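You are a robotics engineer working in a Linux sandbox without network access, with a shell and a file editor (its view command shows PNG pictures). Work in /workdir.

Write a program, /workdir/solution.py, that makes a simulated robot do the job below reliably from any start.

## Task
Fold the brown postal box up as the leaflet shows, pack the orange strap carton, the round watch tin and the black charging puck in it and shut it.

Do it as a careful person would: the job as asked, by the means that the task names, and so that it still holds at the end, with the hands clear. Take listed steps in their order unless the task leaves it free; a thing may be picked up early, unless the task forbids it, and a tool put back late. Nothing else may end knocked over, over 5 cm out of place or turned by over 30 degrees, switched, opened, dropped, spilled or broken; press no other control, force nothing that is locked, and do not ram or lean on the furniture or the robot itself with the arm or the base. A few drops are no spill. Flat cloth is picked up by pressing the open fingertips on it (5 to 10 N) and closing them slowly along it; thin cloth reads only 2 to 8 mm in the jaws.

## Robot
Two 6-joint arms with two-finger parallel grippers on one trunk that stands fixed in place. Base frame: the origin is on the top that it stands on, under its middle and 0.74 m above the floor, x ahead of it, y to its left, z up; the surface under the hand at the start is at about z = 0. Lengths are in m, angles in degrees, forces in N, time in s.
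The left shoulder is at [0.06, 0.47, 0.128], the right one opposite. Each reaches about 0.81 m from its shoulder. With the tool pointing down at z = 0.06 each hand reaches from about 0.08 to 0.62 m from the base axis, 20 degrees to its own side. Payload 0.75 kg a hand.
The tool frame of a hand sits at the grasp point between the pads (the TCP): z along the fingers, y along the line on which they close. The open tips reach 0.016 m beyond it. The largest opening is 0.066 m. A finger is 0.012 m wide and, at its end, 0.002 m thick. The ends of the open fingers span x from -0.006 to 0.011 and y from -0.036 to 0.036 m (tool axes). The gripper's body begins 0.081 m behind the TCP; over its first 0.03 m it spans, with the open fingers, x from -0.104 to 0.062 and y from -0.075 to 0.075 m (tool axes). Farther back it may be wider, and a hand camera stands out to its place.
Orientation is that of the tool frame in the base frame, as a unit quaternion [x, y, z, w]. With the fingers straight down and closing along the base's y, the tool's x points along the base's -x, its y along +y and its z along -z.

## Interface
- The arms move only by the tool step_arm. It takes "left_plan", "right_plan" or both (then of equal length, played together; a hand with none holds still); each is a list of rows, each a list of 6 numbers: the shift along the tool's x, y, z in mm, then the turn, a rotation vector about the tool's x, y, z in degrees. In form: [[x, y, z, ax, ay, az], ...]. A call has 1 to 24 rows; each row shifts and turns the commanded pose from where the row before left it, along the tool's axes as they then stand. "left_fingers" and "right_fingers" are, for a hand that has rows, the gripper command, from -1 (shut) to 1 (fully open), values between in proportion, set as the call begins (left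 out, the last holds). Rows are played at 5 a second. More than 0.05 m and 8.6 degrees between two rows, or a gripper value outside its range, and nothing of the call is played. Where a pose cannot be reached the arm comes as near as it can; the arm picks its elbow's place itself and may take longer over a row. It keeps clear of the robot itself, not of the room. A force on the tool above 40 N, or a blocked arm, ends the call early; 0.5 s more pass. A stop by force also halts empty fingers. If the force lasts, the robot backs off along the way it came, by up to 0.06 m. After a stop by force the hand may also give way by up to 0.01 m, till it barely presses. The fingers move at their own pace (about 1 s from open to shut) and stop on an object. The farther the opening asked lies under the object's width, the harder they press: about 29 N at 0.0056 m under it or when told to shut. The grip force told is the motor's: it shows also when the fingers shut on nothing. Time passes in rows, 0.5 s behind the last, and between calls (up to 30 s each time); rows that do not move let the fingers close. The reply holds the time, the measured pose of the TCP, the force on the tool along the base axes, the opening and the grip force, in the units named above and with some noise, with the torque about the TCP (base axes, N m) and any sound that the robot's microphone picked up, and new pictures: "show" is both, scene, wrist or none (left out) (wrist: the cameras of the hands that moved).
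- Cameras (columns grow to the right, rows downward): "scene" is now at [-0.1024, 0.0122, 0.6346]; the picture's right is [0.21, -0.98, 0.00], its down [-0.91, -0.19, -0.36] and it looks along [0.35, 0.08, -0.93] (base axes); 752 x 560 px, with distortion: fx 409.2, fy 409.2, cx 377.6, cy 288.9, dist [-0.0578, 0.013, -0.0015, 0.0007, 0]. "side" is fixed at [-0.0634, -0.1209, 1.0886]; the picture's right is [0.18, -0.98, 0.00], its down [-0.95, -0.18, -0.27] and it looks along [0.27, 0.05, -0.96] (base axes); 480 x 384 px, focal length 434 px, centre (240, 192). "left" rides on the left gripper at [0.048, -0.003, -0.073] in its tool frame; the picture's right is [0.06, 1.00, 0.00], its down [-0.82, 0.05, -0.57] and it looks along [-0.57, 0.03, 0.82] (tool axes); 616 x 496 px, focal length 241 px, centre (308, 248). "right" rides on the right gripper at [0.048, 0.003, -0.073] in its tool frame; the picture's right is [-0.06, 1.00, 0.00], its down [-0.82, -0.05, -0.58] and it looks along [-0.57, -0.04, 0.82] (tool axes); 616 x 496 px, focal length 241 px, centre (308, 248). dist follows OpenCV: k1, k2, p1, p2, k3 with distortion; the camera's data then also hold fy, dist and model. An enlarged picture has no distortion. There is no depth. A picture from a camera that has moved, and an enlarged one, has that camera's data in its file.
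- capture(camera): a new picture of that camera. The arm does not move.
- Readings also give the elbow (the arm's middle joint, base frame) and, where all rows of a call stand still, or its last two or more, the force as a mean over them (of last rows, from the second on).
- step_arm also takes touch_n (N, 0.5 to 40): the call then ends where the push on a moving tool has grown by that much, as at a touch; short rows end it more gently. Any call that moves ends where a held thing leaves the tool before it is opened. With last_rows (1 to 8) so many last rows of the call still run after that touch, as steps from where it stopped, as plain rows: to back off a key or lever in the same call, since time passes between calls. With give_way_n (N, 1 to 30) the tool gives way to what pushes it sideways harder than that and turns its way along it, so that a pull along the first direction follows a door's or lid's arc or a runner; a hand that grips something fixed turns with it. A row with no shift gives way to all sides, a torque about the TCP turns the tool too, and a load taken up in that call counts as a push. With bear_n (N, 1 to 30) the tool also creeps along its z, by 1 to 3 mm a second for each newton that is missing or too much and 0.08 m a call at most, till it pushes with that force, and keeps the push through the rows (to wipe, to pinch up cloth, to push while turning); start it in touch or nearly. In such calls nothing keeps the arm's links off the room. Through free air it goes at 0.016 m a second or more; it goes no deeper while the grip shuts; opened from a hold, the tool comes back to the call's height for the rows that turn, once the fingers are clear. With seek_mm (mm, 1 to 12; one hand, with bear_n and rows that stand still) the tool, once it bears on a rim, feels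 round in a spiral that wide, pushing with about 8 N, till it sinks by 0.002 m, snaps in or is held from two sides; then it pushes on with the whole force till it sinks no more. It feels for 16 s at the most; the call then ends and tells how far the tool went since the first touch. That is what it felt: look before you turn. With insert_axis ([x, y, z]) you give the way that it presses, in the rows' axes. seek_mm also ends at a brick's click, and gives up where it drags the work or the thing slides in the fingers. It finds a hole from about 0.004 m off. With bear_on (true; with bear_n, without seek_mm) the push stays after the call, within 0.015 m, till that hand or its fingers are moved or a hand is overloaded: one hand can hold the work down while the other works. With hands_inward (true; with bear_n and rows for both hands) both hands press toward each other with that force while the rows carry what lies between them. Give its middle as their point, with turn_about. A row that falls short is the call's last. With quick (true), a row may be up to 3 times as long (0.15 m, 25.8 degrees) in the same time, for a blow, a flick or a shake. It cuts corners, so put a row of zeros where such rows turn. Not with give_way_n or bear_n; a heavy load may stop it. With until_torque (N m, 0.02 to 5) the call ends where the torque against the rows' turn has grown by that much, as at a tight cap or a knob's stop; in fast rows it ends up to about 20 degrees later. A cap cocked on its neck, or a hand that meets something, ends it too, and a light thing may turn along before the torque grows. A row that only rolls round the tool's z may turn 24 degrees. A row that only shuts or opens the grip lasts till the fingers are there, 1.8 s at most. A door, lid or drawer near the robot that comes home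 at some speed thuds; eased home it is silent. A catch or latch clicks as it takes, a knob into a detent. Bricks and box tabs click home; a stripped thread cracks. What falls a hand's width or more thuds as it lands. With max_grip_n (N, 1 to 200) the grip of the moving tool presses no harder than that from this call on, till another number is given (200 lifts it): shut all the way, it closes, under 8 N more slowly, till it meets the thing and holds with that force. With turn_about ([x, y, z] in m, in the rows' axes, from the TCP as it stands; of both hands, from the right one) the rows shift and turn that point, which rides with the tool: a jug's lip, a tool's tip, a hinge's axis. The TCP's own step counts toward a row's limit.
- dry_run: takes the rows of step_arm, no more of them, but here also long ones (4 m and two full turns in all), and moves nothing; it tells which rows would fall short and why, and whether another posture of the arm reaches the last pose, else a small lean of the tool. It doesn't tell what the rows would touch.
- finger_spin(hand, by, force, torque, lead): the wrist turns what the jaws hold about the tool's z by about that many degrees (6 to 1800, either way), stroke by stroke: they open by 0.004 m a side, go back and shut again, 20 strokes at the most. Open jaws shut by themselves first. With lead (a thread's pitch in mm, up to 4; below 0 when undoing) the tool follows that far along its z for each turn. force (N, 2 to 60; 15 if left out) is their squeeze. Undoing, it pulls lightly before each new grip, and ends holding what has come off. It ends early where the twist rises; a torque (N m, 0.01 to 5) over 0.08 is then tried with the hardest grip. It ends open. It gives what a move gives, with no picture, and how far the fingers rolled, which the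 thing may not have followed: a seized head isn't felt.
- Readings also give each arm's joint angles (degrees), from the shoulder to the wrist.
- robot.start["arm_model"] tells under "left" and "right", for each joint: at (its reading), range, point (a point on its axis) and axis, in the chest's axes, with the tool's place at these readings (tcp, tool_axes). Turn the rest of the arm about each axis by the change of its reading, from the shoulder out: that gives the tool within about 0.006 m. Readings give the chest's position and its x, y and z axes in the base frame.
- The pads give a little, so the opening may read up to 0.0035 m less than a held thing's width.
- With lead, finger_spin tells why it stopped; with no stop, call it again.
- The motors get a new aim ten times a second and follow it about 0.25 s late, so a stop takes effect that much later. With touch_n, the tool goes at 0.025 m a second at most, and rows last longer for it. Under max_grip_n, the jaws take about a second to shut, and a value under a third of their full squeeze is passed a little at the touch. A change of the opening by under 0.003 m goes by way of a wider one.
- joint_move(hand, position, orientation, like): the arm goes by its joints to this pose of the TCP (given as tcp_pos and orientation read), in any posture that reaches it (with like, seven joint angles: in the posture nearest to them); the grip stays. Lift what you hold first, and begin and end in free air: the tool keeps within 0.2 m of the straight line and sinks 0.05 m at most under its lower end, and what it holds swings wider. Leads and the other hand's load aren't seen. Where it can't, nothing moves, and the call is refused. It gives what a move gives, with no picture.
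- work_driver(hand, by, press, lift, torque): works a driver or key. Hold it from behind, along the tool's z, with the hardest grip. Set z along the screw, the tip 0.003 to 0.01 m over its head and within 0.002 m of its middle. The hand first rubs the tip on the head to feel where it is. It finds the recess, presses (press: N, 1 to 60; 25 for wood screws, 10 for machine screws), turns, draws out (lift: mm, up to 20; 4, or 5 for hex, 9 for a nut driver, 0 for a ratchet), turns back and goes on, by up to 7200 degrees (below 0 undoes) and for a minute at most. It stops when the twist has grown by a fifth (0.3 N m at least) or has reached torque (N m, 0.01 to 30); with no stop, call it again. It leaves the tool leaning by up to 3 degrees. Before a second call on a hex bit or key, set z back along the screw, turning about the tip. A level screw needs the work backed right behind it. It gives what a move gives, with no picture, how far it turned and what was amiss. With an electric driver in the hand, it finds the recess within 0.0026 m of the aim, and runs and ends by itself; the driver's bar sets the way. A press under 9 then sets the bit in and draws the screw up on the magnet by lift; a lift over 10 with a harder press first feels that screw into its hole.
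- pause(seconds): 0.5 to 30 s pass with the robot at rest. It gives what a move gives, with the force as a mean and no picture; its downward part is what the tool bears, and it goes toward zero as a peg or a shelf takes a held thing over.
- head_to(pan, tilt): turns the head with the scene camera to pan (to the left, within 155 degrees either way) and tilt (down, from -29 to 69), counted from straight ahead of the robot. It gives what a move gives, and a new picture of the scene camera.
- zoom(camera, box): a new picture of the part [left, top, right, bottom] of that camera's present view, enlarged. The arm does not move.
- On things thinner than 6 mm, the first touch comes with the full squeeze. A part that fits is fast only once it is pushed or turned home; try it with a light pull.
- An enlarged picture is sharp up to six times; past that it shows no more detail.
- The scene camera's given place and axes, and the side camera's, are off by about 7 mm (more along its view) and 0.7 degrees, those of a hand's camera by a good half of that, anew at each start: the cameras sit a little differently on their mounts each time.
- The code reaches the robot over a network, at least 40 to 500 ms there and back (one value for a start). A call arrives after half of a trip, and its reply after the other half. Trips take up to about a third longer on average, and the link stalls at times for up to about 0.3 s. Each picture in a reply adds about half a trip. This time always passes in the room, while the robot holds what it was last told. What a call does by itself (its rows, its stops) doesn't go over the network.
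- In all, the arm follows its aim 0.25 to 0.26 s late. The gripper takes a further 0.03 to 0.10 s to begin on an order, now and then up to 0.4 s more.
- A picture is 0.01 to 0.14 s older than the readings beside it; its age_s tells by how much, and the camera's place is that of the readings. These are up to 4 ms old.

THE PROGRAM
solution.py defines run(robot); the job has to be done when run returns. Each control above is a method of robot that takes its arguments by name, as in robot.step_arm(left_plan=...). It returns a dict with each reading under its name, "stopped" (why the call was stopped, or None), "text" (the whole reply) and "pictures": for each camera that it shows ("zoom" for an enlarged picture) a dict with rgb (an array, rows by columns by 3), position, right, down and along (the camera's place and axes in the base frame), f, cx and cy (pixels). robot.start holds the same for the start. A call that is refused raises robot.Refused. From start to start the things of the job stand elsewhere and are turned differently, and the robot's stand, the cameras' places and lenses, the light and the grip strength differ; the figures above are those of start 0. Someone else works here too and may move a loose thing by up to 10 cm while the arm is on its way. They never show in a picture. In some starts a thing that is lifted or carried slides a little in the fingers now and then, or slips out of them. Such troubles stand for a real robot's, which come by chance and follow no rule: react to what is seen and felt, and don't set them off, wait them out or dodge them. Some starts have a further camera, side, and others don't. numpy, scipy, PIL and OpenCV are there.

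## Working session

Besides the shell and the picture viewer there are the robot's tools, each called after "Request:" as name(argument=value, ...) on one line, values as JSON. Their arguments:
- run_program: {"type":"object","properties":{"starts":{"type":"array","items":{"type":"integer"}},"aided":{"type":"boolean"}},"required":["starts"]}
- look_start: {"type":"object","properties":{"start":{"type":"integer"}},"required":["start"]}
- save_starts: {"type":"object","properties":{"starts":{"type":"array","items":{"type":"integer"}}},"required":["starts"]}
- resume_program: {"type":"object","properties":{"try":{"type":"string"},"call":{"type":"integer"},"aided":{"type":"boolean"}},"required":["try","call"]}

Start 0 reads:
time: 0.0
left_tcp_pos: [0.3154, 0.3532, 0.2832]
left_orientation: [0.001, 1.0, 0.004, -0.008]
left_wrist_force: [0.2, -0.5, -0.2]
left_torque: [0.01, 0.02, -0.01]
left_width: 0.0659
left_finger_force: 0.1
left_joint angles: [24.6, -13.4, 0.0, 94.0, 0.0, 100.5, 24.4]
left_elbow: [0.0489, 0.4751, 0.434]
right_tcp_pos: [0.3949, -0.4698, 0.2021]
right_orientation: [0.001, 1.0, -0.001, -0.01]
right_wrist_force: [0.2, 0.4, 0.2]
right_torque: [0.05, 0.04, -0.01]
right_width: 0.0659
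right_finger_force: 0.0
right_joint angles: [0.1, -3.7, 0.0, 99.3, -0.1, 85.5, 0.2]
right_elbow: [0.0998, -0.4701, 0.4311]
chest position: [0.0001, -0.0002, 0.1282]
chest axes: [[1.0, 0.0, 0.0], [0.0, 1.0, 0.0], [0.0, 0.0, 1.0]]
head pan, tilt: [12.0, 68.8]
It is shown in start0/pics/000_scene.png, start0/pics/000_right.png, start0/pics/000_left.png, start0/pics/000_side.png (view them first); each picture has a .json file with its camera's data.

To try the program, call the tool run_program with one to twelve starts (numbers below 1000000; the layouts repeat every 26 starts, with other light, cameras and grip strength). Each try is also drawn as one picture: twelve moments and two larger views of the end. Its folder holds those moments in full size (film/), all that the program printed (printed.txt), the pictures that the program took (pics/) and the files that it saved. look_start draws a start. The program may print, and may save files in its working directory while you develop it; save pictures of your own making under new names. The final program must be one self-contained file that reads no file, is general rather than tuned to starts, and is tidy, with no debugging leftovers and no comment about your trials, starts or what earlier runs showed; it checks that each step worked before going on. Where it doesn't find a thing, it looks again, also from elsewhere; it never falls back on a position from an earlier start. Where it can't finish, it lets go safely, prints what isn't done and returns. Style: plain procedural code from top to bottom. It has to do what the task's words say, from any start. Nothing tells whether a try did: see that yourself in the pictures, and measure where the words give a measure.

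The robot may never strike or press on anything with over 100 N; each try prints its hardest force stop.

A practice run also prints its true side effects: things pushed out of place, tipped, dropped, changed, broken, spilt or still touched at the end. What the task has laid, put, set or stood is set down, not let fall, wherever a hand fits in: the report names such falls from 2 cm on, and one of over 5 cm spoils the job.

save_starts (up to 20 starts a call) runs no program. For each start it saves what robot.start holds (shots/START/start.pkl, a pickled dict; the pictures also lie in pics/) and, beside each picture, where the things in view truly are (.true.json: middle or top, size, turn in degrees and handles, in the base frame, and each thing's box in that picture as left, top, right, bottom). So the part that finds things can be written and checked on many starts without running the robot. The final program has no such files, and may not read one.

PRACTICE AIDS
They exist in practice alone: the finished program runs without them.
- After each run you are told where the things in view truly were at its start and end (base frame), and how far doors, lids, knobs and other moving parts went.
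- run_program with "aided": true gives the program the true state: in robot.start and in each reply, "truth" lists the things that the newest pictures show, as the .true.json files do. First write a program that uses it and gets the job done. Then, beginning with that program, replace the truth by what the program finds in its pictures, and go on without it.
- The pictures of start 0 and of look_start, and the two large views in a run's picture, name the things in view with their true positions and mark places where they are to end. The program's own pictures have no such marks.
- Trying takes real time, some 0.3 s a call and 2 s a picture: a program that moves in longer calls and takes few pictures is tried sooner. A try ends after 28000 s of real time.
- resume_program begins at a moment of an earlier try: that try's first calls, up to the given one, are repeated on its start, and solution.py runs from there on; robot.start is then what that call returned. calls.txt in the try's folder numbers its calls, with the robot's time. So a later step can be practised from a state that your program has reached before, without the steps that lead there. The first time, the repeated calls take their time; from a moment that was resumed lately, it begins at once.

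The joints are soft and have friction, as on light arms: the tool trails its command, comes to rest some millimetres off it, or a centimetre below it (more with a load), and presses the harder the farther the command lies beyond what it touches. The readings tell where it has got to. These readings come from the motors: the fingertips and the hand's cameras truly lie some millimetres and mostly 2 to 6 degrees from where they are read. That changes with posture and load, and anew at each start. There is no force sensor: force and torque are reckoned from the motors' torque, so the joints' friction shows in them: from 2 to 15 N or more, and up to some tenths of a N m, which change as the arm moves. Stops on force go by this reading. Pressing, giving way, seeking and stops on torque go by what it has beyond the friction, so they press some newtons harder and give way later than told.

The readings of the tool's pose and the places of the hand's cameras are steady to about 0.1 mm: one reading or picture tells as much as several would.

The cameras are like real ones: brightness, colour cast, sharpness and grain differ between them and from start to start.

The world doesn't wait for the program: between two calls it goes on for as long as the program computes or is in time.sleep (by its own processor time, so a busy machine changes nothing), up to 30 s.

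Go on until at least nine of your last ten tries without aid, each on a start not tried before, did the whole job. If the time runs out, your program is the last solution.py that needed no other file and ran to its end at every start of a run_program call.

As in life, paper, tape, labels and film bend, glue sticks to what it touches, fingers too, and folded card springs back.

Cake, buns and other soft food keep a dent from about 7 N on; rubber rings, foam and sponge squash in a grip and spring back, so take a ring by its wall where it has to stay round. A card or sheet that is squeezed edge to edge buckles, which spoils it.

```bash
cd /workdir; ls -laR . | head -60; nproc; free -g; python3 --version
```

```text
.:
total 16
drwxr-xr-x  4 agent agent 4096 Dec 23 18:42 .
drwxr-xr-x 22 root  root  4096 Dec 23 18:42 ..
drwxr-xr-x  2 agent agent 4096 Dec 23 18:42 pics
drwxr-xr-x  3 agent agent 4096 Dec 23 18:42 start0

./pics:
total 8
drwxr-xr-x 2 agent agent 4096 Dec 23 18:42 .
drwxr-xr-x 4 agent agent 4096 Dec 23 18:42 ..

./start0:
total 12
drwxr-xr-x 3 agent agent 4096 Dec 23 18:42 .
drwxr-xr-x 4 agent agent 4096 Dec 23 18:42 ..
drwxr-xr-x 2 agent agent 4096 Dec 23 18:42 pics

./start0/pics:
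total 1628
drwxr-xr-x 2 agent agent   4096 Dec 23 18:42 .
drwxr-xr-x 3 agent agent   4096 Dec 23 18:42 ..
-rw-r--r-- 1 agent agent    197 Jan  1  1970 000_left.json
-rw-r--r-- 1 agent agent 385223 Jan  1  1970 000_left.png
-rw-r--r-- 1 agent agent    199 Jan  1  1970 000_right.json
-rw-r--r-- 1 agent agent 386127 Jan  1  1970 000_right.png
-rw-r--r-- 1 agent agent    275 Jan  1  1970 000_scene.json
-rw-r--r-- 1 agent agent 570864 Jan  1  1970 000_scene.png
-rw-r--r-- 1 agent agent    199 Jan  1  1970 000_side.json
-rw-r--r-- 1 agent agent 290617 Jan  1  1970 000_side.png
2
               total        used        free      shared  buff/cache   available
Mem:               3           0           3           0           0           3
Swap:              0           0           0
Python 3.13.15
```

View /workdir/start0/pics/000_scene.png

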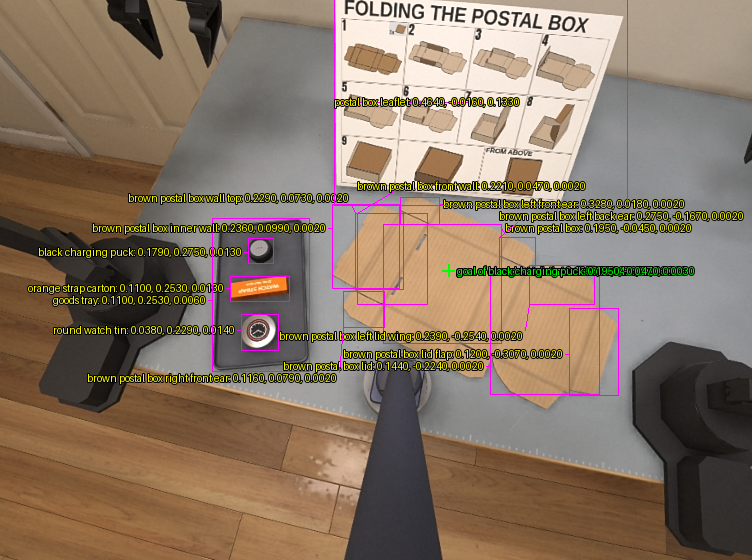

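View /workdir/start0/pics/000_side.png

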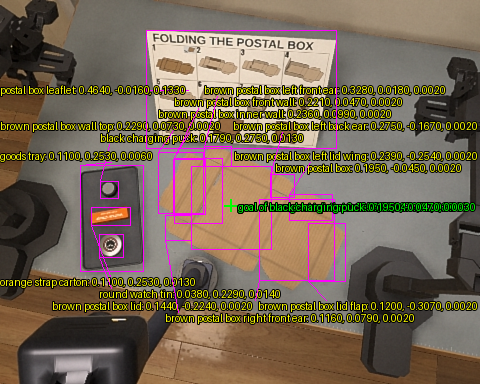

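View /workdir/start0/pics/000_left.png

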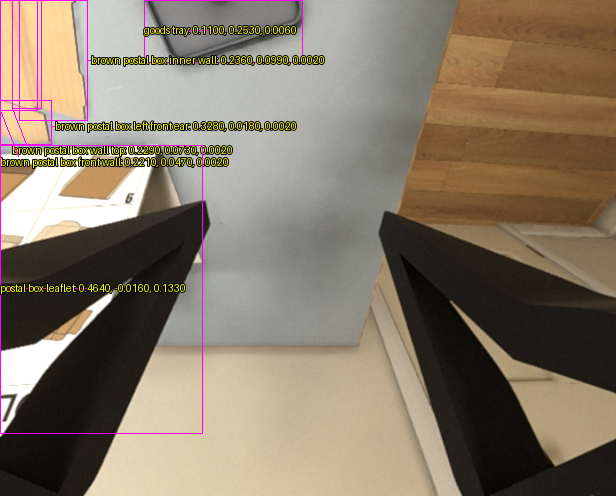

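View /workdir/start0/pics/000_right.png

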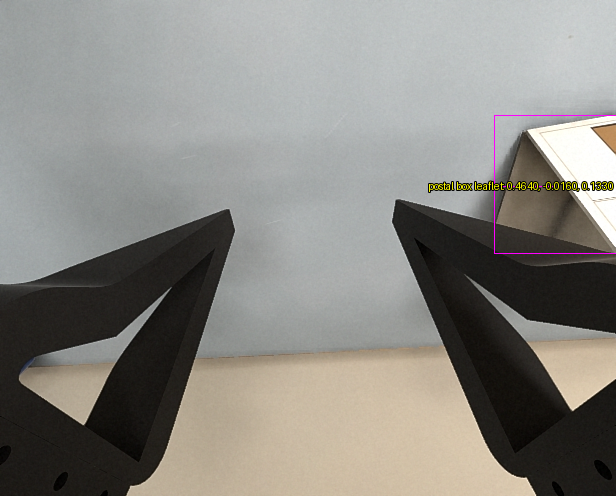

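Request:
save_starts(starts=[0,1,2,3,4,5,6,7,8,9,10,11,12,13,14,15,16,17,18,19])

```text
shots/0: start.pkl, pics/000_scene.true.json, pics/000_right.true.json, pics/000_left.true.json, pics/000_side.true.json
shots/1: start.pkl, pics/000_scene.true.json, pics/000_right.true.json, pics/000_left.true.json, pics/000_side.true.json
shots/2: start.pkl, pics/000_scene.true.json, pics/000_right.true.json, pics/000_left.true.json, pics/000_side.true.json
shots/3: start.pkl, pics/000_scene.true.json, pics/000_right.true.json, pics/000_left.true.json, pics/000_side.true.json
shots/4: start.pkl, pics/000_scene.true.json, pics/000_right.true.json, pics/000_left.true.json, pics/000_side.true.json
shots/5: start.pkl, pics/000_scene.true.json, pics/000_right.true.json, pics/000_left.true.json, pics/000_side.true.json
shots/6: start.pkl, pics/000_scene.true.json, pics/000_right.true.json, pics/000_left.true.json, pics/000_side.true.json
shots/7: start.pkl, pics/000_scene.true.json, pics/000_right.true.json, pics/000_left.true.json, pics/000_side.true.json
shots/8: start.pkl, pics/000_scene.true.json, pics/000_right.true.json, pics/000_left.true.json, pics/000_side.true.json
shots/9: start.pkl, pics/000_scene.true.json, pics/000_right.true.json, pics/000_left.true.json, pics/000_side.true.json
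shots/10: start.pkl, pics/000_scene.true.json, pics/000_right.true.json, pics/000_left.true.json, pics/000_side.true.json
shots/11: start.pkl, pics/000_scene.true.json, pics/000_right.true.json, pics/000_left.true.json, pics/000_side.true.json
shots/12: start.pkl, pics/000_scene.true.json, pics/000_right.true.json, pics/000_left.true.json, pics/000_side.true.json
shots/13: start.pkl, pics/000_scene.true.json, pics/000_right.true.json, pics/000_left.true.json, pics/000_side.true.json
shots/14: start.pkl, pics/000_scene.true.json, pics/000_right.true.json, pics/000_left.true.json, pics/000_side.true.json
shots/15: start.pkl, pics/000_scene.true.json, pics/000_right.true.json, pics/000_left.true.json, pics/000_side.true.json
shots/16: start.pkl, pics/000_scene.true.json, pics/000_right.true.json, pics/000_left.true.json, pics/000_side.true.json
shots/17: start.pkl, pics/000_scene.true.json, pics/000_right.true.json, pics/000_left.true.json, pics/000_side.true.json
shots/18: start.pkl, pics/000_scene.true.json, pics/000_right.true.json, pics/000_left.true.json, pics/000_side.true.json
shots/19: start.pkl, pics/000_scene.true.json, pics/000_right.true.json, pics/000_left.true.json, pics/000_side.true.json
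```

```bash
cd /workdir; cat start0/pics/*.json; ls -R shots | head -40; python3 -c "import cv2, scipy, numpy; print(cv2.__version__, scipy.__version__, numpy.__version__)"; pip list 2>/dev/null
```

```text
{"position": [0.2683, 0.3496, 0.3569], "right": [-0.0568, 0.9983, 0.0095], "down": [0.8251, 0.0417, 0.5635], "along": [0.5622, 0.0398, -0.826], "f": 241.4, "cx": 308.0, "cy": 248.0, "age_s": 0.066}{"position": [0.3474, -0.4661, 0.2751], "right": [0.0626, 0.9981, -0.003], "down": [0.8264, -0.0501, 0.5609], "along": [0.5597, -0.0375, -0.8279], "f": 241.4, "cx": 308.0, "cy": 248.0, "age_s": 0.09}{"position": [-0.1024, 0.0122, 0.6346], "right": [0.2083, -0.9781, 0.0], "down": [-0.9116, -0.1942, -0.3624], "along": [0.3544, 0.0755, -0.932], "f": 409.2, "cx": 377.6, "cy": 288.9, "fy": 409.2, "dist": [-0.0578, 0.013, -0.0015, 0.0007, 0], "model": "radial", "age_s": 0.07}{"position": [-0.0634, -0.1209, 1.0886], "right": [0.183, -0.9831, 0.0], "down": [-0.9466, -0.1762, -0.2701], "along": [0.2656, 0.0494, -0.9628], "f": 434.0, "cx": 240.0, "cy": 192.0, "age_s": 0.079}shots:
0
1
10
11
12
13
14
15
16
17
18
19
2
3
4
5
6
7
8
9

shots/0:
pics
start.pkl

shots/0/pics:
000_left.json
000_left.png
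000_left.true.json
000_right.json
000_right.png
000_right.true.json
000_scene.json
000_scene.png
000_scene.true.json
000_side.json
000_side.png
000_side.true.json

4.12.0 1.16.1 2.3.5
```

Request:
save_starts(starts=[20,21,22,23,24,25])

```text
shots/20: start.pkl, pics/000_scene.true.json, pics/000_right.true.json, pics/000_left.true.json, pics/000_side.true.json
shots/21: start.pkl, pics/000_scene.true.json, pics/000_right.true.json, pics/000_left.true.json, pics/000_side.true.json
shots/22: start.pkl, pics/000_scene.true.json, pics/000_right.true.json, pics/000_left.true.json, pics/000_side.true.json
shots/23: start.pkl, pics/000_scene.true.json, pics/000_right.true.json, pics/000_left.true.json, pics/000_side.true.json
shots/24: start.pkl, pics/000_scene.true.json, pics/000_right.true.json, pics/000_left.true.json, pics/000_side.true.json
shots/25: start.pkl, pics/000_scene.true.json, pics/000_right.true.json, pics/000_left.true.json, pics/000_side.true.json
```

```bash
cd /workdir; python3 -c "
import pickle,json
s=pickle.load(open('shots/0/start.pkl','rb'))
for k,v in s.items():
    if k=='pictures':
        for c,p in v.items(): print(c,{a:(b if a!='rgb' else b.shape) for a,b in p.items()})
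    else: print(k,repr(v))
print(open('shots/0/pics/000_scene.true.json').read())
"
```

```text
stopped None
text 'time: 0.0\nleft_tcp_pos: [0.3154, 0.3532, 0.2832]\nleft_orientation: [0.001, 1.0, 0.004, -0.008]\nleft_wrist_force: [0.2, -0.5, -0.2]\nleft_torque: [0.01, 0.02, -0.01]\nleft_width: 0.0659\nleft_finger_force: 0.1\nleft_joint angles: [24.6, -13.4, 0.0, 94.0, 0.0, 100.5, 24.4]\nleft_elbow: [0.0489, 0.4751, 0.434]\nright_tcp_pos: [0.3949, -0.4698, 0.2021]\nright_orientation: [0.001, 1.0, -0.001, -0.01]\nright_wrist_force: [0.2, 0.4, 0.2]\nright_torque: [0.05, 0.04, -0.01]\nright_width: 0.0659\nright_finger_force: 0.0\nright_joint angles: [0.1, -3.7, 0.0, 99.3, -0.1, 85.5, 0.2]\nright_elbow: [0.0998, -0.4701, 0.4311]\nchest position: [0.0001, -0.0002, 0.1282]\nchest axes: [[1.0, 0.0, 0.0], [0.0, 1.0, 0.0], [0.0, 0.0, 1.0]]\nhead pan, tilt: [12.0, 68.8]'
time 0.0
left_tcp_pos [0.3154, 0.3532, 0.2832]
left_orientation [0.001, 1.0, 0.004, -0.008]
left_wrist_force [0.2, -0.5, -0.2]
left_torque [0.01, 0.02, -0.01]
left_width 0.0659
left_finger_force 0.1
left_joint angles [24.6, -13.4, 0.0, 94.0, 0.0, 100.5, 24.4]
left_elbow [0.0489, 0.4751, 0.434]
right_tcp_pos [0.3949, -0.4698, 0.2021]
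right_orientation [0.001, 1.0, -0.001, -0.01]
right_wrist_force [0.2, 0.4, 0.2]
right_torque [0.05, 0.04, -0.01]
right_width 0.0659
right_finger_force 0.0
right_joint angles [0.1, -3.7, 0.0, 99.3, -0.1, 85.5, 0.2]
right_elbow [0.0998, -0.4701, 0.4311]
chest position [0.0001, -0.0002, 0.1282]
chest axes [[1.0, 0.0, 0.0], [0.0, 1.0, 0.0], [0.0, 0.0, 1.0]]
head pan, tilt [12.0, 68.8]
scene {'position': array([-0.1024,  0.0122,  0.6346]), 'right': array([ 0.2083, -0.9781,  0.    ]), 'down': array([-0.9116, -0.1942, -0.3624]), 'along': array([ 0.3544,  0.0755, -0.932 ]), 'f': 409.2, 'cx': 377.6, 'cy': 288.9, 'fy': 409.2, 'dist': array([-0.0578,  0.013 , -0.0015,  0.0007,  0.    ]), 'model': 'radial', 'age_s': 0.07, 'rgb': (560, 752, 3)}
right {'position': array([ 0.3474, -0.4661,  0.2751]), 'right': array([ 0.0626,  0.9981, -0.003 ]), 'down': array([ 0.8264, -0.0501,  0.5609]), 'along': array([ 0.5597, -0.0375, -0.8279]), 'f': 241.4, 'cx': 308.0, 'cy': 248.0, 'age_s': 0.09, 'rgb': (496, 616, 3)}
left {'position': array([0.2683, 0.3496, 0.3569]), 'right': array([-0.0568,  0.9983,  0.0095]), 'down': array([0.8251, 0.0417, 0.5635]), 'along': array([ 0.5622,  0.0398, -0.826 ]), 'f': 241.4, 'cx': 308.0, 'cy': 248.0, 'age_s': 0.066, 'rgb': (496, 616, 3)}
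side {'position': array([-0.0634, -0.1209,  1.0886]), 'right': array([ 0.183 , -0.9831,  0.    ]), 'down': array([-0.9466, -0.1762, -0.2701]), 'along': array([ 0.2656,  0.0494, -0.9628]), 'f': 434.0, 'cx': 240.0, 'cy': 192.0, 'age_s': 0.079, 'rgb': (384, 480, 3)}
arm_model {'left': {'at': [24.58, -13.41, 0.0, 93.99, -0.03, 100.47, 24.41], 'range': [[-175.0, 175.0], [-104.0, 70.0], [0.0, 0.0], [2.0, 178.0], [-175.0, 175.0], [-105.0, 126.0], [-175.0, 175.0]], 'point': [[0.06, 0.47, -0.048], [0.06, 0.47, 0.0], [0.06, 0.47, 0.0], [0.0494, 0.4748, 0.3057], [0.2288, 0.3928, 0.3384], [0.3185, 0.3517, 0.3548], [0.3168, 0.3526, 0.2501]], 'axis': [[0.0, 0.0, -1.0], [0.416, 0.9094, 0.0], [0.0, 0.0, 0.0], [0.416, 0.9094, 0.0], [-0.8971, 0.4104, -0.1637], [0.416, 0.9094, 0.0005], [0.0164, -0.0081, 0.9998]], 'slides': [False, False, False, False, False, False, False], 'tcp': [0.3153, 0.3533, 0.1551], 'tool_axes': [[-0.9999, 0.0021, 0.0157], [0.0022, 1.0, 0.0081], [-0.0156, 0.0081, -0.9998]]}, 'right': {'at': [0.07, -3.67, 0.0, 99.25, -0.13, 85.52, 0.16], 'range': [[-175.0, 175.0], [-104.0, 70.0], [0.0, 0.0], [2.0, 178.0], [-175.0, 175.0], [-105.0, 126.0], [-175.0, 175.0]], 'point': [[0.06, -0.47, -0.048], [0.06, -0.47, 0.0], [0.06, -0.47, 0.0], [0.1002, -0.47, 0.3032], [0.2993, -0.4697, 0.2838], [0.3988, -0.4696, 0.274], [0.3968, -0.4698, 0.1693]], 'axis': [[0.0, 0.0, 1.0], [-0.0012, 1.0, 0.0], [0.0, 0.0, 0.0], [-0.0012, 1.0, 0.0], [0.9953, 0.0012, -0.0973], [-0.0014, 1.0, -0.0022], [-0.0193, -0.0022, -0.9998]], 'slides': [False, False, False, False, False, False, False], 'tcp': [0.395, -0.47, 0.0743], 'tool_axes': [[-0.9998, 0.0023, 0.0185], [0.0023, 1.0, -0.0023], [-0.0185, -0.0022, -0.9998]]}}
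{"time_s": 0.0, "things": [{"name": "brown postal box", "centre": [0.195, -0.045, 0.002], "size": [0.173, 0.143, 0.003], "yaw": 164.0, "tilt": 0, "foot_top_z": [0.0, 0.003], "box": [383, 224, 501, 343]}, {"name": "orange strap carton", "centre": [0.11, 0.253, 0.013], "size": [0.092, 0.026, 0.018], "yaw": 111.0, "tilt": 0, "foot_top_z": [0.004, 0.022], "box": [230, 276, 289, 301]}, {"name": "brown postal box inside", "top": [0.195, -0.047, 0.003], "size": [0.146, 0.106], "yaw": 164.0}, {"name": "round watch tin", "centre": [0.038, 0.229, 0.014], "size": [0.055, 0.055, 0.02], "yaw": 108.0, "tilt": 0, "foot_top_z": [0.004, 0.024], "box": [241, 314, 278, 350]}, {"name": "black charging puck", "centre": [0.179, 0.275, 0.013], "size": [0.042, 0.042, 0.017], "yaw": 108.0, "tilt": 0, "foot_top_z": [0.004, 0.021], "box": [248, 238, 273, 263]}, {"name": "brown postal box left lid wing", "centre": [0.239, -0.254, 0.002], "handles": [[0.25, -0.269, 0.002]], "moves": "turns", "axis": [-0.27, -0.96, 0.0], "pivot": [0.223, -0.247, 0.002], "now": 0.0, "shut_open": [90.0, 0.0], "box": [529, 265, 594, 304]}, {"name": "goods tray", "centre": [0.11, 0.253, 0.006], "size": [0.15, 0.26, 0.012], "yaw": 108.0, "tilt": 0, "foot_top_z": [0.0, 0.012], "box": [212, 218, 309, 371]}, {"name": "brown postal box lid flap", "centre": [0.12, -0.307, 0.002], "handles": [[0.117, -0.319, 0.002]], "moves": "turns", "axis": [-0.96, 0.27, 0.0], "pivot": [0.126, -0.288, 0.002], "now": 0.0, "shut_open": [90.0, 0.0], "box": [569, 308, 618, 395]}, {"name": "brown postal box left back ear", "centre": [0.275, -0.167, 0.002], "handles": [[0.26, -0.184, 0.002]], "moves": "turns", "axis": [-0.96, 0.27, 0.0], "pivot": [0.283, -0.141, 0.002], "now": 0.0, "shut_open": [90.0, 0.0], "box": [499, 237, 535, 269]}, {"name": "brown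 postal box inner wall", "centre": [0.236, 0.099, 0.002], "handles": [[0.241, 0.114, 0.002]], "moves": "turns", "axis": [0.96, -0.27, 0.0], "pivot": [0.23, 0.076, 0.002], "now": 0.0, "shut_open": [90.0, 0.0], "box": [332, 204, 399, 288]}, {"name": "brown postal box lid", "centre": [0.144, -0.224, 0.002], "moves": "turns", "axis": [-0.96, 0.27, 0.0], "pivot": [0.162, -0.16, 0.002], "now": 0.0, "shut_open": [90.0, 0.0], "box": [490, 271, 599, 394]}, {"name": "brown postal box wall top", "centre": [0.229, 0.073, 0.002], "moves": "turns", "axis": [0.96, -0.27, 0.0], "pivot": [0.228, 0.07, 0.002], "now": -0.0, "shut_open": [90.0, 0.0], "box": [355, 213, 403, 289]}, {"name": "brown postal box front wall", "centre": [0.221, 0.047, 0.002], "moves": "turns", "axis": [0.96, -0.27, 0.0], "pivot": [0.215, 0.024, 0.002], "now": -0.0, "shut_open": [90.0, 0.0], "box": [357, 213, 427, 304]}, {"name": "brown postal box left front ear", "centre": [0.328, 0.018, 0.002], "handles": [[0.325, 0.043, 0.002]], "moves": "turns", "axis": [0.96, -0.27, 0.0], "pivot": [0.321, -0.01, 0.002], "now": -0.0, "shut_open": [90.0, 0.0], "box": [400, 197, 439, 224]}, {"name": "brown postal box right front ear", "centre": [0.116, 0.079, 0.002], "handles": [[0.126, 0.1, 0.002]], "moves": "turns", "axis": [0.96, -0.27, 0.0], "pivot": [0.107, 0.051, 0.002], "now": -0.0, "shut_open": [90.0, 0.0], "box": [343, 291, 384, 327]}, {"name": "postal box leaflet", "centre": [0.464, -0.016, 0.133], "size": [0.42, 0.193, 0.265], "yaw": -83.0, "tilt": 0, "foot_top_z": [0.0, 0.265], "box": [334, -6, 627, 205]}]}
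```

```bash
cd /workdir; mkdir -p dev v; cat > dev/montage.py <<'EOF'
import pickle,json,numpy as np,cv2
ims=[]
for i in range(26):
    s=pickle.load(open(f'shots/{i}/start.pkl','rb'))
    im=s['pictures']['scene']['rgb'][:,:,::-1].copy()
    cv2.putText(im,str(i),(10,50),0,1.5,(0,0,255),3)
    ims.append(im)
    t=json.load(open(f'shots/{i}/pics/000_scene.true.json'))['things']
    d={x['name']:x for x in t}
    def g(n):
        x=d.get(n)
        if not x: return None
        return (x.get('centre',x.get('top')),x.get('size'),x.get('yaw'))
    print(i,list(s['pictures']),s['head pan, tilt'],s['pictures']['scene']['position'],s['left_tcp_pos'],s['right_tcp_pos'],s['arm_model']['left']['point'][1],s['chest position'])
    for n in ['brown postal box','brown postal box inside','goods tray','orange strap carton','round watch tin','black charging puck','postal box leaflet']:
        print('    ',n,g(n))
    print('   other',[n for n in d if 'postal box' not in n and n not in ['goods tray','orange strap carton','round watch tin','black charging puck']])
for k in range(0,26,9):
    sub=ims[k:k+9]
    while len(sub)<9: sub.append(np.zeros_like(ims[0]))
    sub=[cv2.resize(x,(640,476),interpolation=cv2.INTER_AREA) for x in sub]
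    cv2.imwrite(f'v/m{k}.jpg',np.vstack([np.hstack(sub[r*3:r*3+3]) for r in range(3)]))
EOF
python3 dev/montage.py
```

```text
0 ['scene', 'right', 'left', 'side'] [12.0, 68.8] [-0.1024  0.0122  0.6346] [0.3154, 0.3532, 0.2832] [0.3949, -0.4698, 0.2021] [0.06, 0.47, 0.0] [0.0001, -0.0002, 0.1282]
     brown postal box ([0.195, -0.045, 0.002], [0.173, 0.143, 0.003], 164.0)
     brown postal box inside ([0.195, -0.047, 0.003], [0.146, 0.106], 164.0)
     goods tray ([0.11, 0.253, 0.006], [0.15, 0.26, 0.012], 108.0)
     orange strap carton ([0.11, 0.253, 0.013], [0.092, 0.026, 0.018], 111.0)
     round watch tin ([0.038, 0.229, 0.014], [0.055, 0.055, 0.02], 108.0)
     black charging puck ([0.179, 0.275, 0.013], [0.042, 0.042, 0.017], 108.0)
     postal box leaflet ([0.464, -0.016, 0.133], [0.42, 0.193, 0.265], -83.0)
   other []
1 ['scene', 'right', 'left', 'side'] [25.2, 60.0] [-0.096   0.0302  0.6445] [0.3684, 0.4045, 0.2585] [0.2872, 0.0059, 0.2024] [0.06, 0.47, 0.0] [-0.0001, 0.0, 0.1278]
     brown postal box ([0.219, -0.103, 0.002], [0.173, 0.143, 0.003], -178.0)
     brown postal box inside ([0.219, -0.105, 0.003], [0.146, 0.106], -178.0)
     goods tray None
     orange strap carton ([0.136, 0.248, 0.013], [0.092, 0.026, 0.018], -176.0)
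     round watch tin ([0.137, 0.172, 0.014], [0.055, 0.055, 0.02], -179.0)
     black charging puck ([0.134, 0.32, 0.013], [0.042, 0.042, 0.017], -179.0)
     postal box leaflet ([0.465, 0.042, 0.133], [0.42, 0.193, 0.265], -90.0)
   other []
2 ['scene', 'right', 'left', 'side'] [21.0, 59.7] [-0.0936  0.0255  0.6449] [0.3005, 0.3575, 0.2638] [0.3943, -0.4697, 0.2017] [0.06, 0.47, 0.0] [0.0001, 0.0, 0.128]
     brown postal box ([0.17, 0.017, 0.002], [0.173, 0.143, 0.003], -178.0)
     brown postal box inside ([0.17, 0.015, 0.003], [0.146, 0.106], -178.0)
     goods tray ([0.225, 0.329, 0.006], [0.15, 0.26, 0.012], 171.0)
     orange strap carton ([0.225, 0.329, 0.013], [0.092, 0.026, 0.018], 174.0)
     round watch tin ([0.214, 0.254, 0.014], [0.055, 0.055, 0.02], 171.0)
     black charging puck ([0.235, 0.4, 0.013], [0.042, 0.042, 0.017], 171.0)
     postal box leaflet ([0.415, -0.057, 0.133], [0.42, 0.193, 0.265], -84.0)
   other []
3 ['scene', 'right', 'left', 'side'] [-0.8, 57.9] [-0.0866 -0.001   0.6472] [0.3211, 0.4138, 0.3074] [0.3949, -0.4699, 0.2023] [0.06, 0.47, 0.0] [0.0001, -0.0001, 0.1281]
     brown postal box ([0.176, -0.099, 0.002], [0.173, 0.143, 0.003], -176.0)
     brown postal box inside ([0.176, -0.101, 0.003], [0.146, 0.106], -176.0)
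     goods tray ([0.183, 0.29, 0.006], [0.15, 0.26, 0.012], -76.0)
     orange strap carton ([0.183, 0.29, 0.013], [0.092, 0.026, 0.018], -73.0)
     round watch tin ([0.257, 0.308, 0.014], [0.055, 0.055, 0.02], -76.0)
     black charging puck ([0.113, 0.273, 0.013], [0.042, 0.042, 0.017], -76.0)
     postal box leaflet ([0.416, -0.119, 0.133], [0.42, 0.193, 0.265], -92.0)
   other []
4 ['scene', 'right', 'left', 'side'] [29.3, 61.7] [-0.1003  0.0336  0.6423] [0.3386, 0.4361, 0.2464] [0.3949, -0.4701, 0.2027] [0.06, 0.47, 0.0] [0.0002, 0.0001, 0.1281]
     brown postal box ([0.179, -0.023, 0.002], [0.173, 0.143, 0.003], 172.0)
     brown postal box inside ([0.179, -0.024, 0.003], [0.146, 0.106], 172.0)
     goods tray ([0.317, 0.341, 0.006], [0.15, 0.26, 0.012], -4.0)
     orange strap carton ([0.317, 0.341, 0.013], [0.092, 0.026, 0.018], -1.0)
     round watch tin ([0.323, 0.417, 0.014], [0.055, 0.055, 0.02], -4.0)
     black charging puck ([0.313, 0.269, 0.013], [0.042, 0.042, 0.017], -4.0)
     postal box leaflet ([0.437, -0.087, 0.133], [0.42, 0.193, 0.265], -93.0)
   other []
5 ['scene', 'right', 'left', 'side'] [3.9, 68.8] [-0.1012  0.004   0.6346] [0.2945, 0.4099, 0.3339] [0.3951, -0.4699, 0.2024] [0.06, 0.47, 0.0] [0.0001, 0.0, 0.128]
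     brown postal box ([0.157, -0.07, 0.002], [0.173, 0.143, 0.003], -170.0)
     brown postal box inside ([0.158, -0.071, 0.003], [0.146, 0.106], -170.0)
     goods tray ([0.264, 0.309, 0.006], [0.15, 0.26, 0.012], -159.0)
     orange strap carton ([0.264, 0.309, 0.013], [0.092, 0.026, 0.018], -156.0)
     round watch tin ([0.291, 0.238, 0.014], [0.055, 0.055, 0.02], -159.0)
     black charging puck ([0.238, 0.376, 0.013], [0.042, 0.042, 0.017], -159.0)
     postal box leaflet ([0.442, -0.115, 0.133], [0.42, 0.193, 0.265], -75.0)
   other []
6 ['scene', 'right', 'left', 'side'] [0.4, 68.8] [-1.011e-01  5.000e-04  6.346e-01] [0.396, 0.469, 0.2729] [0.3617, -0.4197, 0.2805] [0.06, 0.47, 0.0] [-0.0, 0.0001, 0.128]
     brown postal box ([0.168, 0.054, 0.002], [0.173, 0.143, 0.003], 2.0)
     brown postal box inside ([0.168, 0.056, 0.003], [0.146, 0.106], 2.0)
     goods tray ([0.158, -0.253, 0.006], [0.15, 0.26, 0.012], -119.0)
     orange strap carton ([0.158, -0.253, 0.013], [0.092, 0.026, 0.018], -116.0)
     round watch tin ([0.224, -0.29, 0.014], [0.055, 0.055, 0.02], -119.0)
     black charging puck ([0.095, -0.218, 0.013], [0.042, 0.042, 0.017], -119.0)
     postal box leaflet None
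   other []
7 ['scene', 'right', 'left', 'side'] [8.0, 68.8] [-0.1017  0.0081  0.6346] [0.3121, 0.3279, 0.282] [0.2873, 0.0089, 0.2028] [0.06, 0.47, 0.0] [0.0001, -0.0001, 0.1279]
     brown postal box ([0.182, -0.056, 0.002], [0.173, 0.143, 0.003], 172.0)
     brown postal box inside ([0.182, -0.058, 0.003], [0.146, 0.106], 172.0)
     goods tray ([0.235, 0.269, 0.006], [0.15, 0.26, 0.012], -173.0)
     orange strap carton ([0.235, 0.269, 0.013], [0.092, 0.026, 0.018], -170.0)
     round watch tin ([0.244, 0.194, 0.014], [0.055, 0.055, 0.02], -173.0)
     black charging puck ([0.226, 0.341, 0.013], [0.042, 0.042, 0.017], -173.0)
     postal box leaflet ([0.442, -0.12, 0.133], [0.42, 0.193, 0.265], -84.0)
   other []
8 ['scene', 'right', 'left', 'side'] [22.0, 64.3] [-0.0997  0.0243  0.6394] [0.3579, 0.3873, 0.2909] [0.3944, -0.4707, 0.2021] [0.06, 0.47, 0.0] [-0.0001, 0.0002, 0.1281]
     brown postal box ([0.214, -0.1, 0.002], [0.173, 0.143, 0.003], -165.0)
     brown postal box inside ([0.214, -0.101, 0.003], [0.146, 0.106], -165.0)
     goods tray ([0.236, 0.317, 0.006], [0.15, 0.26, 0.012], -177.0)
     orange strap carton ([0.236, 0.317, 0.013], [0.092, 0.026, 0.018], -174.0)
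     round watch tin ([0.24, 0.241, 0.014], [0.055, 0.055, 0.02], -177.0)
     black charging puck ([0.232, 0.389, 0.013], [0.042, 0.042, 0.017], -177.0)
     postal box leaflet None
   other []
9 ['scene', 'right', 'left', 'side'] [4.4, 68.8] [-0.1013  0.0045  0.6346] [0.339, 0.414, 0.2341] [0.2864, 0.0106, 0.2023] [0.06, 0.47, 0.0] [-0.0001, -0.0001, 0.1281]
     brown postal box ([0.167, -0.087, 0.002], [0.173, 0.143, 0.003], -170.0)
     brown postal box inside ([0.168, -0.089, 0.003], [0.146, 0.106], -170.0)
     goods tray ([0.207, 0.292, 0.006], [0.15, 0.26, 0.012], 85.0)
     orange strap carton ([0.207, 0.292, 0.013], [0.092, 0.026, 0.018], 88.0)
     round watch tin ([0.131, 0.299, 0.014], [0.055, 0.055, 0.02], 85.0)
     black charging puck ([0.279, 0.286, 0.013], [0.042, 0.042, 0.017], 85.0)
     postal box leaflet ([0.479, -0.045, 0.133], [0.42, 0.193, 0.265], -74.0)
   other []
10 ['scene', 'right', 'left', 'side'] [27.7, 68.8] [-0.1079  0.0274  0.6345] [0.3631, 0.4177, 0.2822] [0.3942, -0.4693, 0.2019] [0.06, 0.47, 0.0] [0.0001, -0.0001, 0.1279]
     brown postal box ([0.17, -0.081, 0.002], [0.173, 0.143, 0.003], 174.0)
     brown postal box inside ([0.17, -0.082, 0.003], [0.146, 0.106], 174.0)
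     goods tray ([0.146, 0.276, 0.006], [0.15, 0.26, 0.012], -56.0)
     orange strap carton ([0.146, 0.276, 0.013], [0.092, 0.026, 0.018], -53.0)
     round watch tin ([0.209, 0.318, 0.014], [0.055, 0.055, 0.02], -56.0)
     black charging puck ([0.086, 0.235, 0.013], [0.042, 0.042, 0.017], -56.0)
     postal box leaflet ([0.408, -0.066, 0.133], [0.42, 0.193, 0.265], -90.0)
   other []
11 ['scene', 'right', 'left', 'side'] [-4.7, 68.8] [-0.1013 -0.0048  0.6346] [0.3007, 0.3303, 0.306] [0.3947, -0.4702, 0.2019] [0.06, 0.47, 0.0] [-0.0, -0.0001, 0.1279]
     brown postal box ([0.205, -0.108, 0.002], [0.173, 0.143, 0.003], 177.0)
     brown postal box inside ([0.205, -0.109, 0.003], [0.146, 0.106], 177.0)
     goods tray ([0.149, 0.258, 0.006], [0.15, 0.26, 0.012], 107.0)
     orange strap carton ([0.149, 0.258, 0.013], [0.092, 0.026, 0.018], 110.0)
     round watch tin ([0.076, 0.236, 0.014], [0.055, 0.055, 0.02], 107.0)
     black charging puck ([0.217, 0.28, 0.013], [0.042, 0.042, 0.017], 107.0)
     postal box leaflet None
   other []
12 ['scene', 'right', 'left', 'side'] [22.5, 68.8] [-0.1057  0.0225  0.6346] [0.2997, 0.3408, 0.2886] [0.3945, -0.4702, 0.202] [0.06, 0.47, 0.0] [0.0001, 0.0001, 0.1281]
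     brown postal box ([0.156, -0.047, 0.002], [0.173, 0.143, 0.003], 177.0)
     brown postal box inside ([0.155, -0.049, 0.003], [0.146, 0.106], 177.0)
     goods tray ([0.115, 0.276, 0.006], [0.15, 0.26, 0.012], -80.0)
     orange strap carton ([0.115, 0.276, 0.013], [0.092, 0.026, 0.018], -77.0)
     round watch tin ([0.19, 0.289, 0.014], [0.055, 0.055, 0.02], -80.0)
     black charging puck ([0.044, 0.264, 0.013], [0.042, 0.042, 0.017], -80.0)
     postal box leaflet ([0.426, 0.008, 0.133], [0.42, 0.193, 0.265], -86.0)
   other []
13 ['scene', 'right', 'left', 'side'] [19.7, 61.4] [-0.0951  0.0232  0.6427] [0.3496, 0.4755, 0.2919] [0.3947, -0.4692, 0.2021] [0.06, 0.47, 0.0] [-0.0, 0.0, 0.128]
     brown postal box ([0.183, -0.071, 0.002], [0.173, 0.143, 0.003], 157.0)
     brown postal box inside ([0.182, -0.072, 0.003], [0.146, 0.106], 157.0)
     goods tray ([0.164, 0.262, 0.006], [0.15, 0.26, 0.012], 135.0)
     orange strap carton ([0.164, 0.262, 0.013], [0.092, 0.026, 0.018], 138.0)
     round watch tin ([0.11, 0.208, 0.014], [0.055, 0.055, 0.02], 135.0)
     black charging puck ([0.215, 0.313, 0.013], [0.042, 0.042, 0.017], 135.0)
     postal box leaflet None
   other []
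14 ['scene', 'right', 'left', 'side'] [28.7, 68.8] [-0.1083  0.0283  0.6346] [0.2964, 0.3807, 0.2492] [0.3947, -0.4697, 0.2023] [0.06, 0.47, 0.0] [-0.0, 0.0002, 0.1281]
     brown postal box ([0.169, -0.034, 0.002], [0.173, 0.143, 0.003], -161.0)
     brown postal box inside ([0.169, -0.035, 0.003], [0.146, 0.106], -161.0)
     goods tray ([0.24, 0.313, 0.006], [0.15, 0.26, 0.012], 101.0)
     orange strap carton ([0.24, 0.313, 0.013], [0.092, 0.026, 0.018], 104.0)
     round watch tin ([0.165, 0.299, 0.014], [0.055, 0.055, 0.02], 101.0)
     black charging puck ([0.31, 0.326, 0.013], [0.042, 0.042, 0.017], 101.0)
     postal box leaflet None
   other []
15 ['scene', 'right', 'left', 'side'] [0.7, 68.8] [-0.1011  0.0007  0.6346] [0.4156, 0.4006, 0.2267] [0.3951, -0.4699, 0.2022] [0.06, 0.47, 0.0] [0.0001, -0.0, 0.1281]
     brown postal box ([0.177, -0.102, 0.002], [0.173, 0.143, 0.003], 146.0)
     brown postal box inside ([0.177, -0.104, 0.003], [0.146, 0.106], 146.0)
     goods tray ([0.172, 0.243, 0.006], [0.15, 0.26, 0.012], -100.0)
     orange strap carton ([0.172, 0.243, 0.013], [0.092, 0.026, 0.018], -97.0)
     round watch tin ([0.247, 0.23, 0.014], [0.055, 0.055, 0.02], -100.0)
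     black charging puck ([0.101, 0.254, 0.013], [0.042, 0.042, 0.017], -100.0)
     postal box leaflet ([0.483, -0.093, 0.133], [0.42, 0.193, 0.265], -99.0)
   other []
16 ['scene', 'right', 'left', 'side'] [28.2, 60.9] [-0.0986  0.0329  0.6434] [0.3333, 0.4004, 0.3296] [0.2866, 0.0052, 0.2025] [0.06, 0.47, 0.0] [-0.0001, 0.0001, 0.1281]
     brown postal box ([0.211, -0.019, 0.002], [0.173, 0.143, 0.003], 165.0)
     brown postal box inside ([0.211, -0.021, 0.003], [0.146, 0.106], 165.0)
     goods tray None
     orange strap carton ([0.063, 0.259, 0.013], [0.092, 0.026, 0.018], 11.0)
     round watch tin ([0.052, 0.334, 0.014], [0.055, 0.055, 0.02], 8.0)
     black charging puck ([0.074, 0.188, 0.013], [0.042, 0.042, 0.017], 8.0)
     postal box leaflet ([0.471, -0.005, 0.133], [0.42, 0.193, 0.265], -100.0)
   other []
17 ['scene', 'right', 'left', 'side'] [-4.8, 68.8] [-0.1013 -0.005   0.6346] [0.2903, 0.3579, 0.2729] [0.2862, 0.0069, 0.2027] [0.06, 0.47, 0.0] [-0.0, -0.0001, 0.1278]
     brown postal box ([0.164, -0.075, 0.002], [0.173, 0.143, 0.003], 172.0)
     brown postal box inside ([0.164, -0.076, 0.003], [0.146, 0.106], 172.0)
     goods tray ([0.292, 0.273, 0.006], [0.15, 0.26, 0.012], -101.0)
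     orange strap carton ([0.292, 0.273, 0.013], [0.092, 0.026, 0.018], -98.0)
     round watch tin ([0.367, 0.258, 0.014], [0.055, 0.055, 0.02], -101.0)
     black charging puck ([0.222, 0.287, 0.013], [0.042, 0.042, 0.017], -101.0)
     postal box leaflet ([0.442, -0.124, 0.133], [0.42, 0.193, 0.265], -95.0)
   other []
18 ['scene', 'right', 'left', 'side'] [20.5, 68.8] [-0.1048  0.0206  0.6346] [0.3165, 0.4165, 0.2307] [0.3947, -0.4693, 0.2021] [0.06, 0.47, 0.0] [-0.0001, -0.0001, 0.1279]
     brown postal box ([0.157, -0.11, 0.002], [0.173, 0.143, 0.003], -170.0)
     brown postal box inside ([0.157, -0.112, 0.003], [0.146, 0.106], -170.0)
     goods tray ([0.134, 0.251, 0.006], [0.15, 0.26, 0.012], -69.0)
     orange strap carton ([0.134, 0.251, 0.013], [0.092, 0.026, 0.018], -66.0)
     round watch tin ([0.205, 0.278, 0.014], [0.055, 0.055, 0.02], -69.0)
     black charging puck ([0.067, 0.225, 0.013], [0.042, 0.042, 0.017], -69.0)
     postal box leaflet ([0.464, -0.079, 0.133], [0.42, 0.193, 0.265], -106.0)
   other []
19 ['scene', 'right', 'left', 'side'] [10.1, 60.5] [-0.0909  0.0123  0.6439] [0.2937, 0.3834, 0.2579] [0.3951, -0.47, 0.2021] [0.06, 0.47, 0.0] [-0.0, 0.0, 0.1279]
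     brown postal box ([0.159, -0.068, 0.002], [0.173, 0.143, 0.003], 167.0)
     brown postal box inside ([0.158, -0.069, 0.003], [0.146, 0.106], 167.0)
     goods tray ([0.206, 0.246, 0.006], [0.15, 0.26, 0.012], -7.0)
     orange strap carton ([0.206, 0.246, 0.013], [0.092, 0.026, 0.018], -4.0)
     round watch tin ([0.215, 0.322, 0.014], [0.055, 0.055, 0.02], -7.0)
     black charging puck ([0.197, 0.175, 0.013], [0.042, 0.042, 0.017], -7.0)
     postal box leaflet ([0.492, 0.017, 0.133], [0.42, 0.193, 0.265], -91.0)
   other []
20 ['scene', 'right', 'left', 'side'] [35.8, 68.8] [-0.1123  0.0345  0.6346] [0.295, 0.3603, 0.2699] [0.3948, -0.4702, 0.2024] [0.06, 0.47, 0.0] [-0.0001, 0.0001, 0.1278]
     brown postal box ([0.187, -0.013, 0.002], [0.173, 0.143, 0.003], -179.0)
     brown postal box inside ([0.188, -0.015, 0.003], [0.146, 0.106], -179.0)
     goods tray ([0.147, 0.282, 0.006], [0.15, 0.26, 0.012], 71.0)
     orange strap carton ([0.147, 0.282, 0.013], [0.092, 0.026, 0.018], 74.0)
     round watch tin ([0.075, 0.307, 0.014], [0.055, 0.055, 0.02], 71.0)
     black charging puck ([0.215, 0.259, 0.013], [0.042, 0.042, 0.017], 71.0)
     postal box leaflet ([0.434, -0.097, 0.133], [0.42, 0.193, 0.265], -100.0)
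   other []
21 ['scene', 'right', 'left', 'side'] [14.1, 67.0] [-0.1006  0.015   0.6363] [0.3052, 0.3739, 0.2415] [0.2866, 0.0149, 0.2062] [0.06, 0.47, 0.0] [-0.0001, 0.0001, 0.1279]
     brown postal box ([0.207, -0.096, 0.002], [0.173, 0.143, 0.003], -177.0)
     brown postal box inside ([0.207, -0.098, 0.003], [0.146, 0.106], -177.0)
     goods tray ([0.127, 0.244, 0.006], [0.15, 0.26, 0.012], 80.0)
     orange strap carton ([0.127, 0.244, 0.013], [0.092, 0.026, 0.018], 83.0)
     round watch tin ([0.053, 0.258, 0.014], [0.055, 0.055, 0.02], 80.0)
     black charging puck ([0.198, 0.232, 0.013], [0.042, 0.042, 0.017], 80.0)
     postal box leaflet ([0.461, -0.103, 0.133], [0.42, 0.193, 0.265], -93.0)
   other []
22 ['scene', 'right', 'left', 'side'] [3.3, 59.3] [-0.0885  0.0041  0.6453] [0.3058, 0.3922, 0.3264] [0.3949, -0.47, 0.202] [0.06, 0.47, 0.0] [0.0, 0.0, 0.128]
     brown postal box ([0.169, -0.034, 0.002], [0.173, 0.143, 0.003], 172.0)
     brown postal box inside ([0.169, -0.036, 0.003], [0.146, 0.106], 172.0)
     goods tray ([0.156, 0.303, 0.006], [0.15, 0.26, 0.012], 95.0)
     orange strap carton ([0.156, 0.303, 0.013], [0.092, 0.026, 0.018], 98.0)
     round watch tin ([0.08, 0.296, 0.014], [0.055, 0.055, 0.02], 95.0)
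     black charging puck ([0.228, 0.309, 0.013], [0.042, 0.042, 0.017], 95.0)
     postal box leaflet None
   other []
23 ['scene', 'right', 'left', 'side'] [7.9, 68.3] [-0.1011  0.0081  0.635 ] [0.312, 0.3804, 0.2505] [0.3945, -0.4702, 0.2019] [0.06, 0.47, 0.0] [0.0001, -0.0, 0.128]
     brown postal box ([0.201, -0.112, 0.002], [0.173, 0.143, 0.003], -170.0)
     brown postal box inside ([0.202, -0.113, 0.003], [0.146, 0.106], -170.0)
     goods tray ([0.278, 0.338, 0.006], [0.15, 0.26, 0.012], 25.0)
     orange strap carton ([0.278, 0.338, 0.013], [0.092, 0.026, 0.018], 28.0)
     round watch tin ([0.246, 0.406, 0.014], [0.055, 0.055, 0.02], 25.0)
     black charging puck ([0.308, 0.272, 0.013], [0.042, 0.042, 0.017], 25.0)
     postal box leaflet ([0.441, -0.057, 0.133], [0.42, 0.193, 0.265], -82.0)
   other []
24 ['scene', 'right', 'left', 'side'] [15.4, 68.8] [-0.1032  0.0156  0.6346] [0.2761, 0.222, 0.3284] [0.3503, -0.0295, 0.2023] [0.06, 0.47, 0.0] [0.0001, 0.0001, 0.1281]
     brown postal box ([0.202, -0.09, 0.002], [0.173, 0.143, 0.003], 168.0)
     brown postal box inside ([0.202, -0.092, 0.003], [0.146, 0.106], 168.0)
     goods tray ([0.289, 0.238, 0.006], [0.15, 0.26, 0.012], 86.0)
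     orange strap carton ([0.289, 0.238, 0.013], [0.092, 0.026, 0.018], 89.0)
     round watch tin ([0.213, 0.244, 0.014], [0.055, 0.055, 0.02], 86.0)
     black charging puck ([0.361, 0.233, 0.013], [0.042, 0.042, 0.017], 86.0)
     postal box leaflet ([0.474, -0.091, 0.133], [0.42, 0.193, 0.265], -85.0)
   other []
25 ['scene', 'right', 'left', 'side'] [29.7, 62.4] [-0.1012  0.0335  0.6416] [0.3386, 0.4605, 0.2627] [0.2874, 0.0091, 0.2029] [0.06, 0.47, 0.0] [-0.0001, -0.0001, 0.128]
     brown postal box ([0.166, -0.02, 0.002], [0.173, 0.143, 0.003], -165.0)
     brown postal box inside ([0.166, -0.022, 0.003], [0.146, 0.106], -165.0)
     goods tray ([0.276, 0.355, 0.006], [0.15, 0.26, 0.012], -180.0)
     orange strap carton ([0.276, 0.355, 0.013], [0.092, 0.026, 0.018], -177.0)
     round watch tin ([0.276, 0.279, 0.014], [0.055, 0.055, 0.02], -180.0)
     black charging puck ([0.276, 0.427, 0.013], [0.042, 0.042, 0.017], -180.0)
     postal box leaflet ([0.486, 0.041, 0.133], [0.42, 0.193, 0.265], -92.0)
   other []
```

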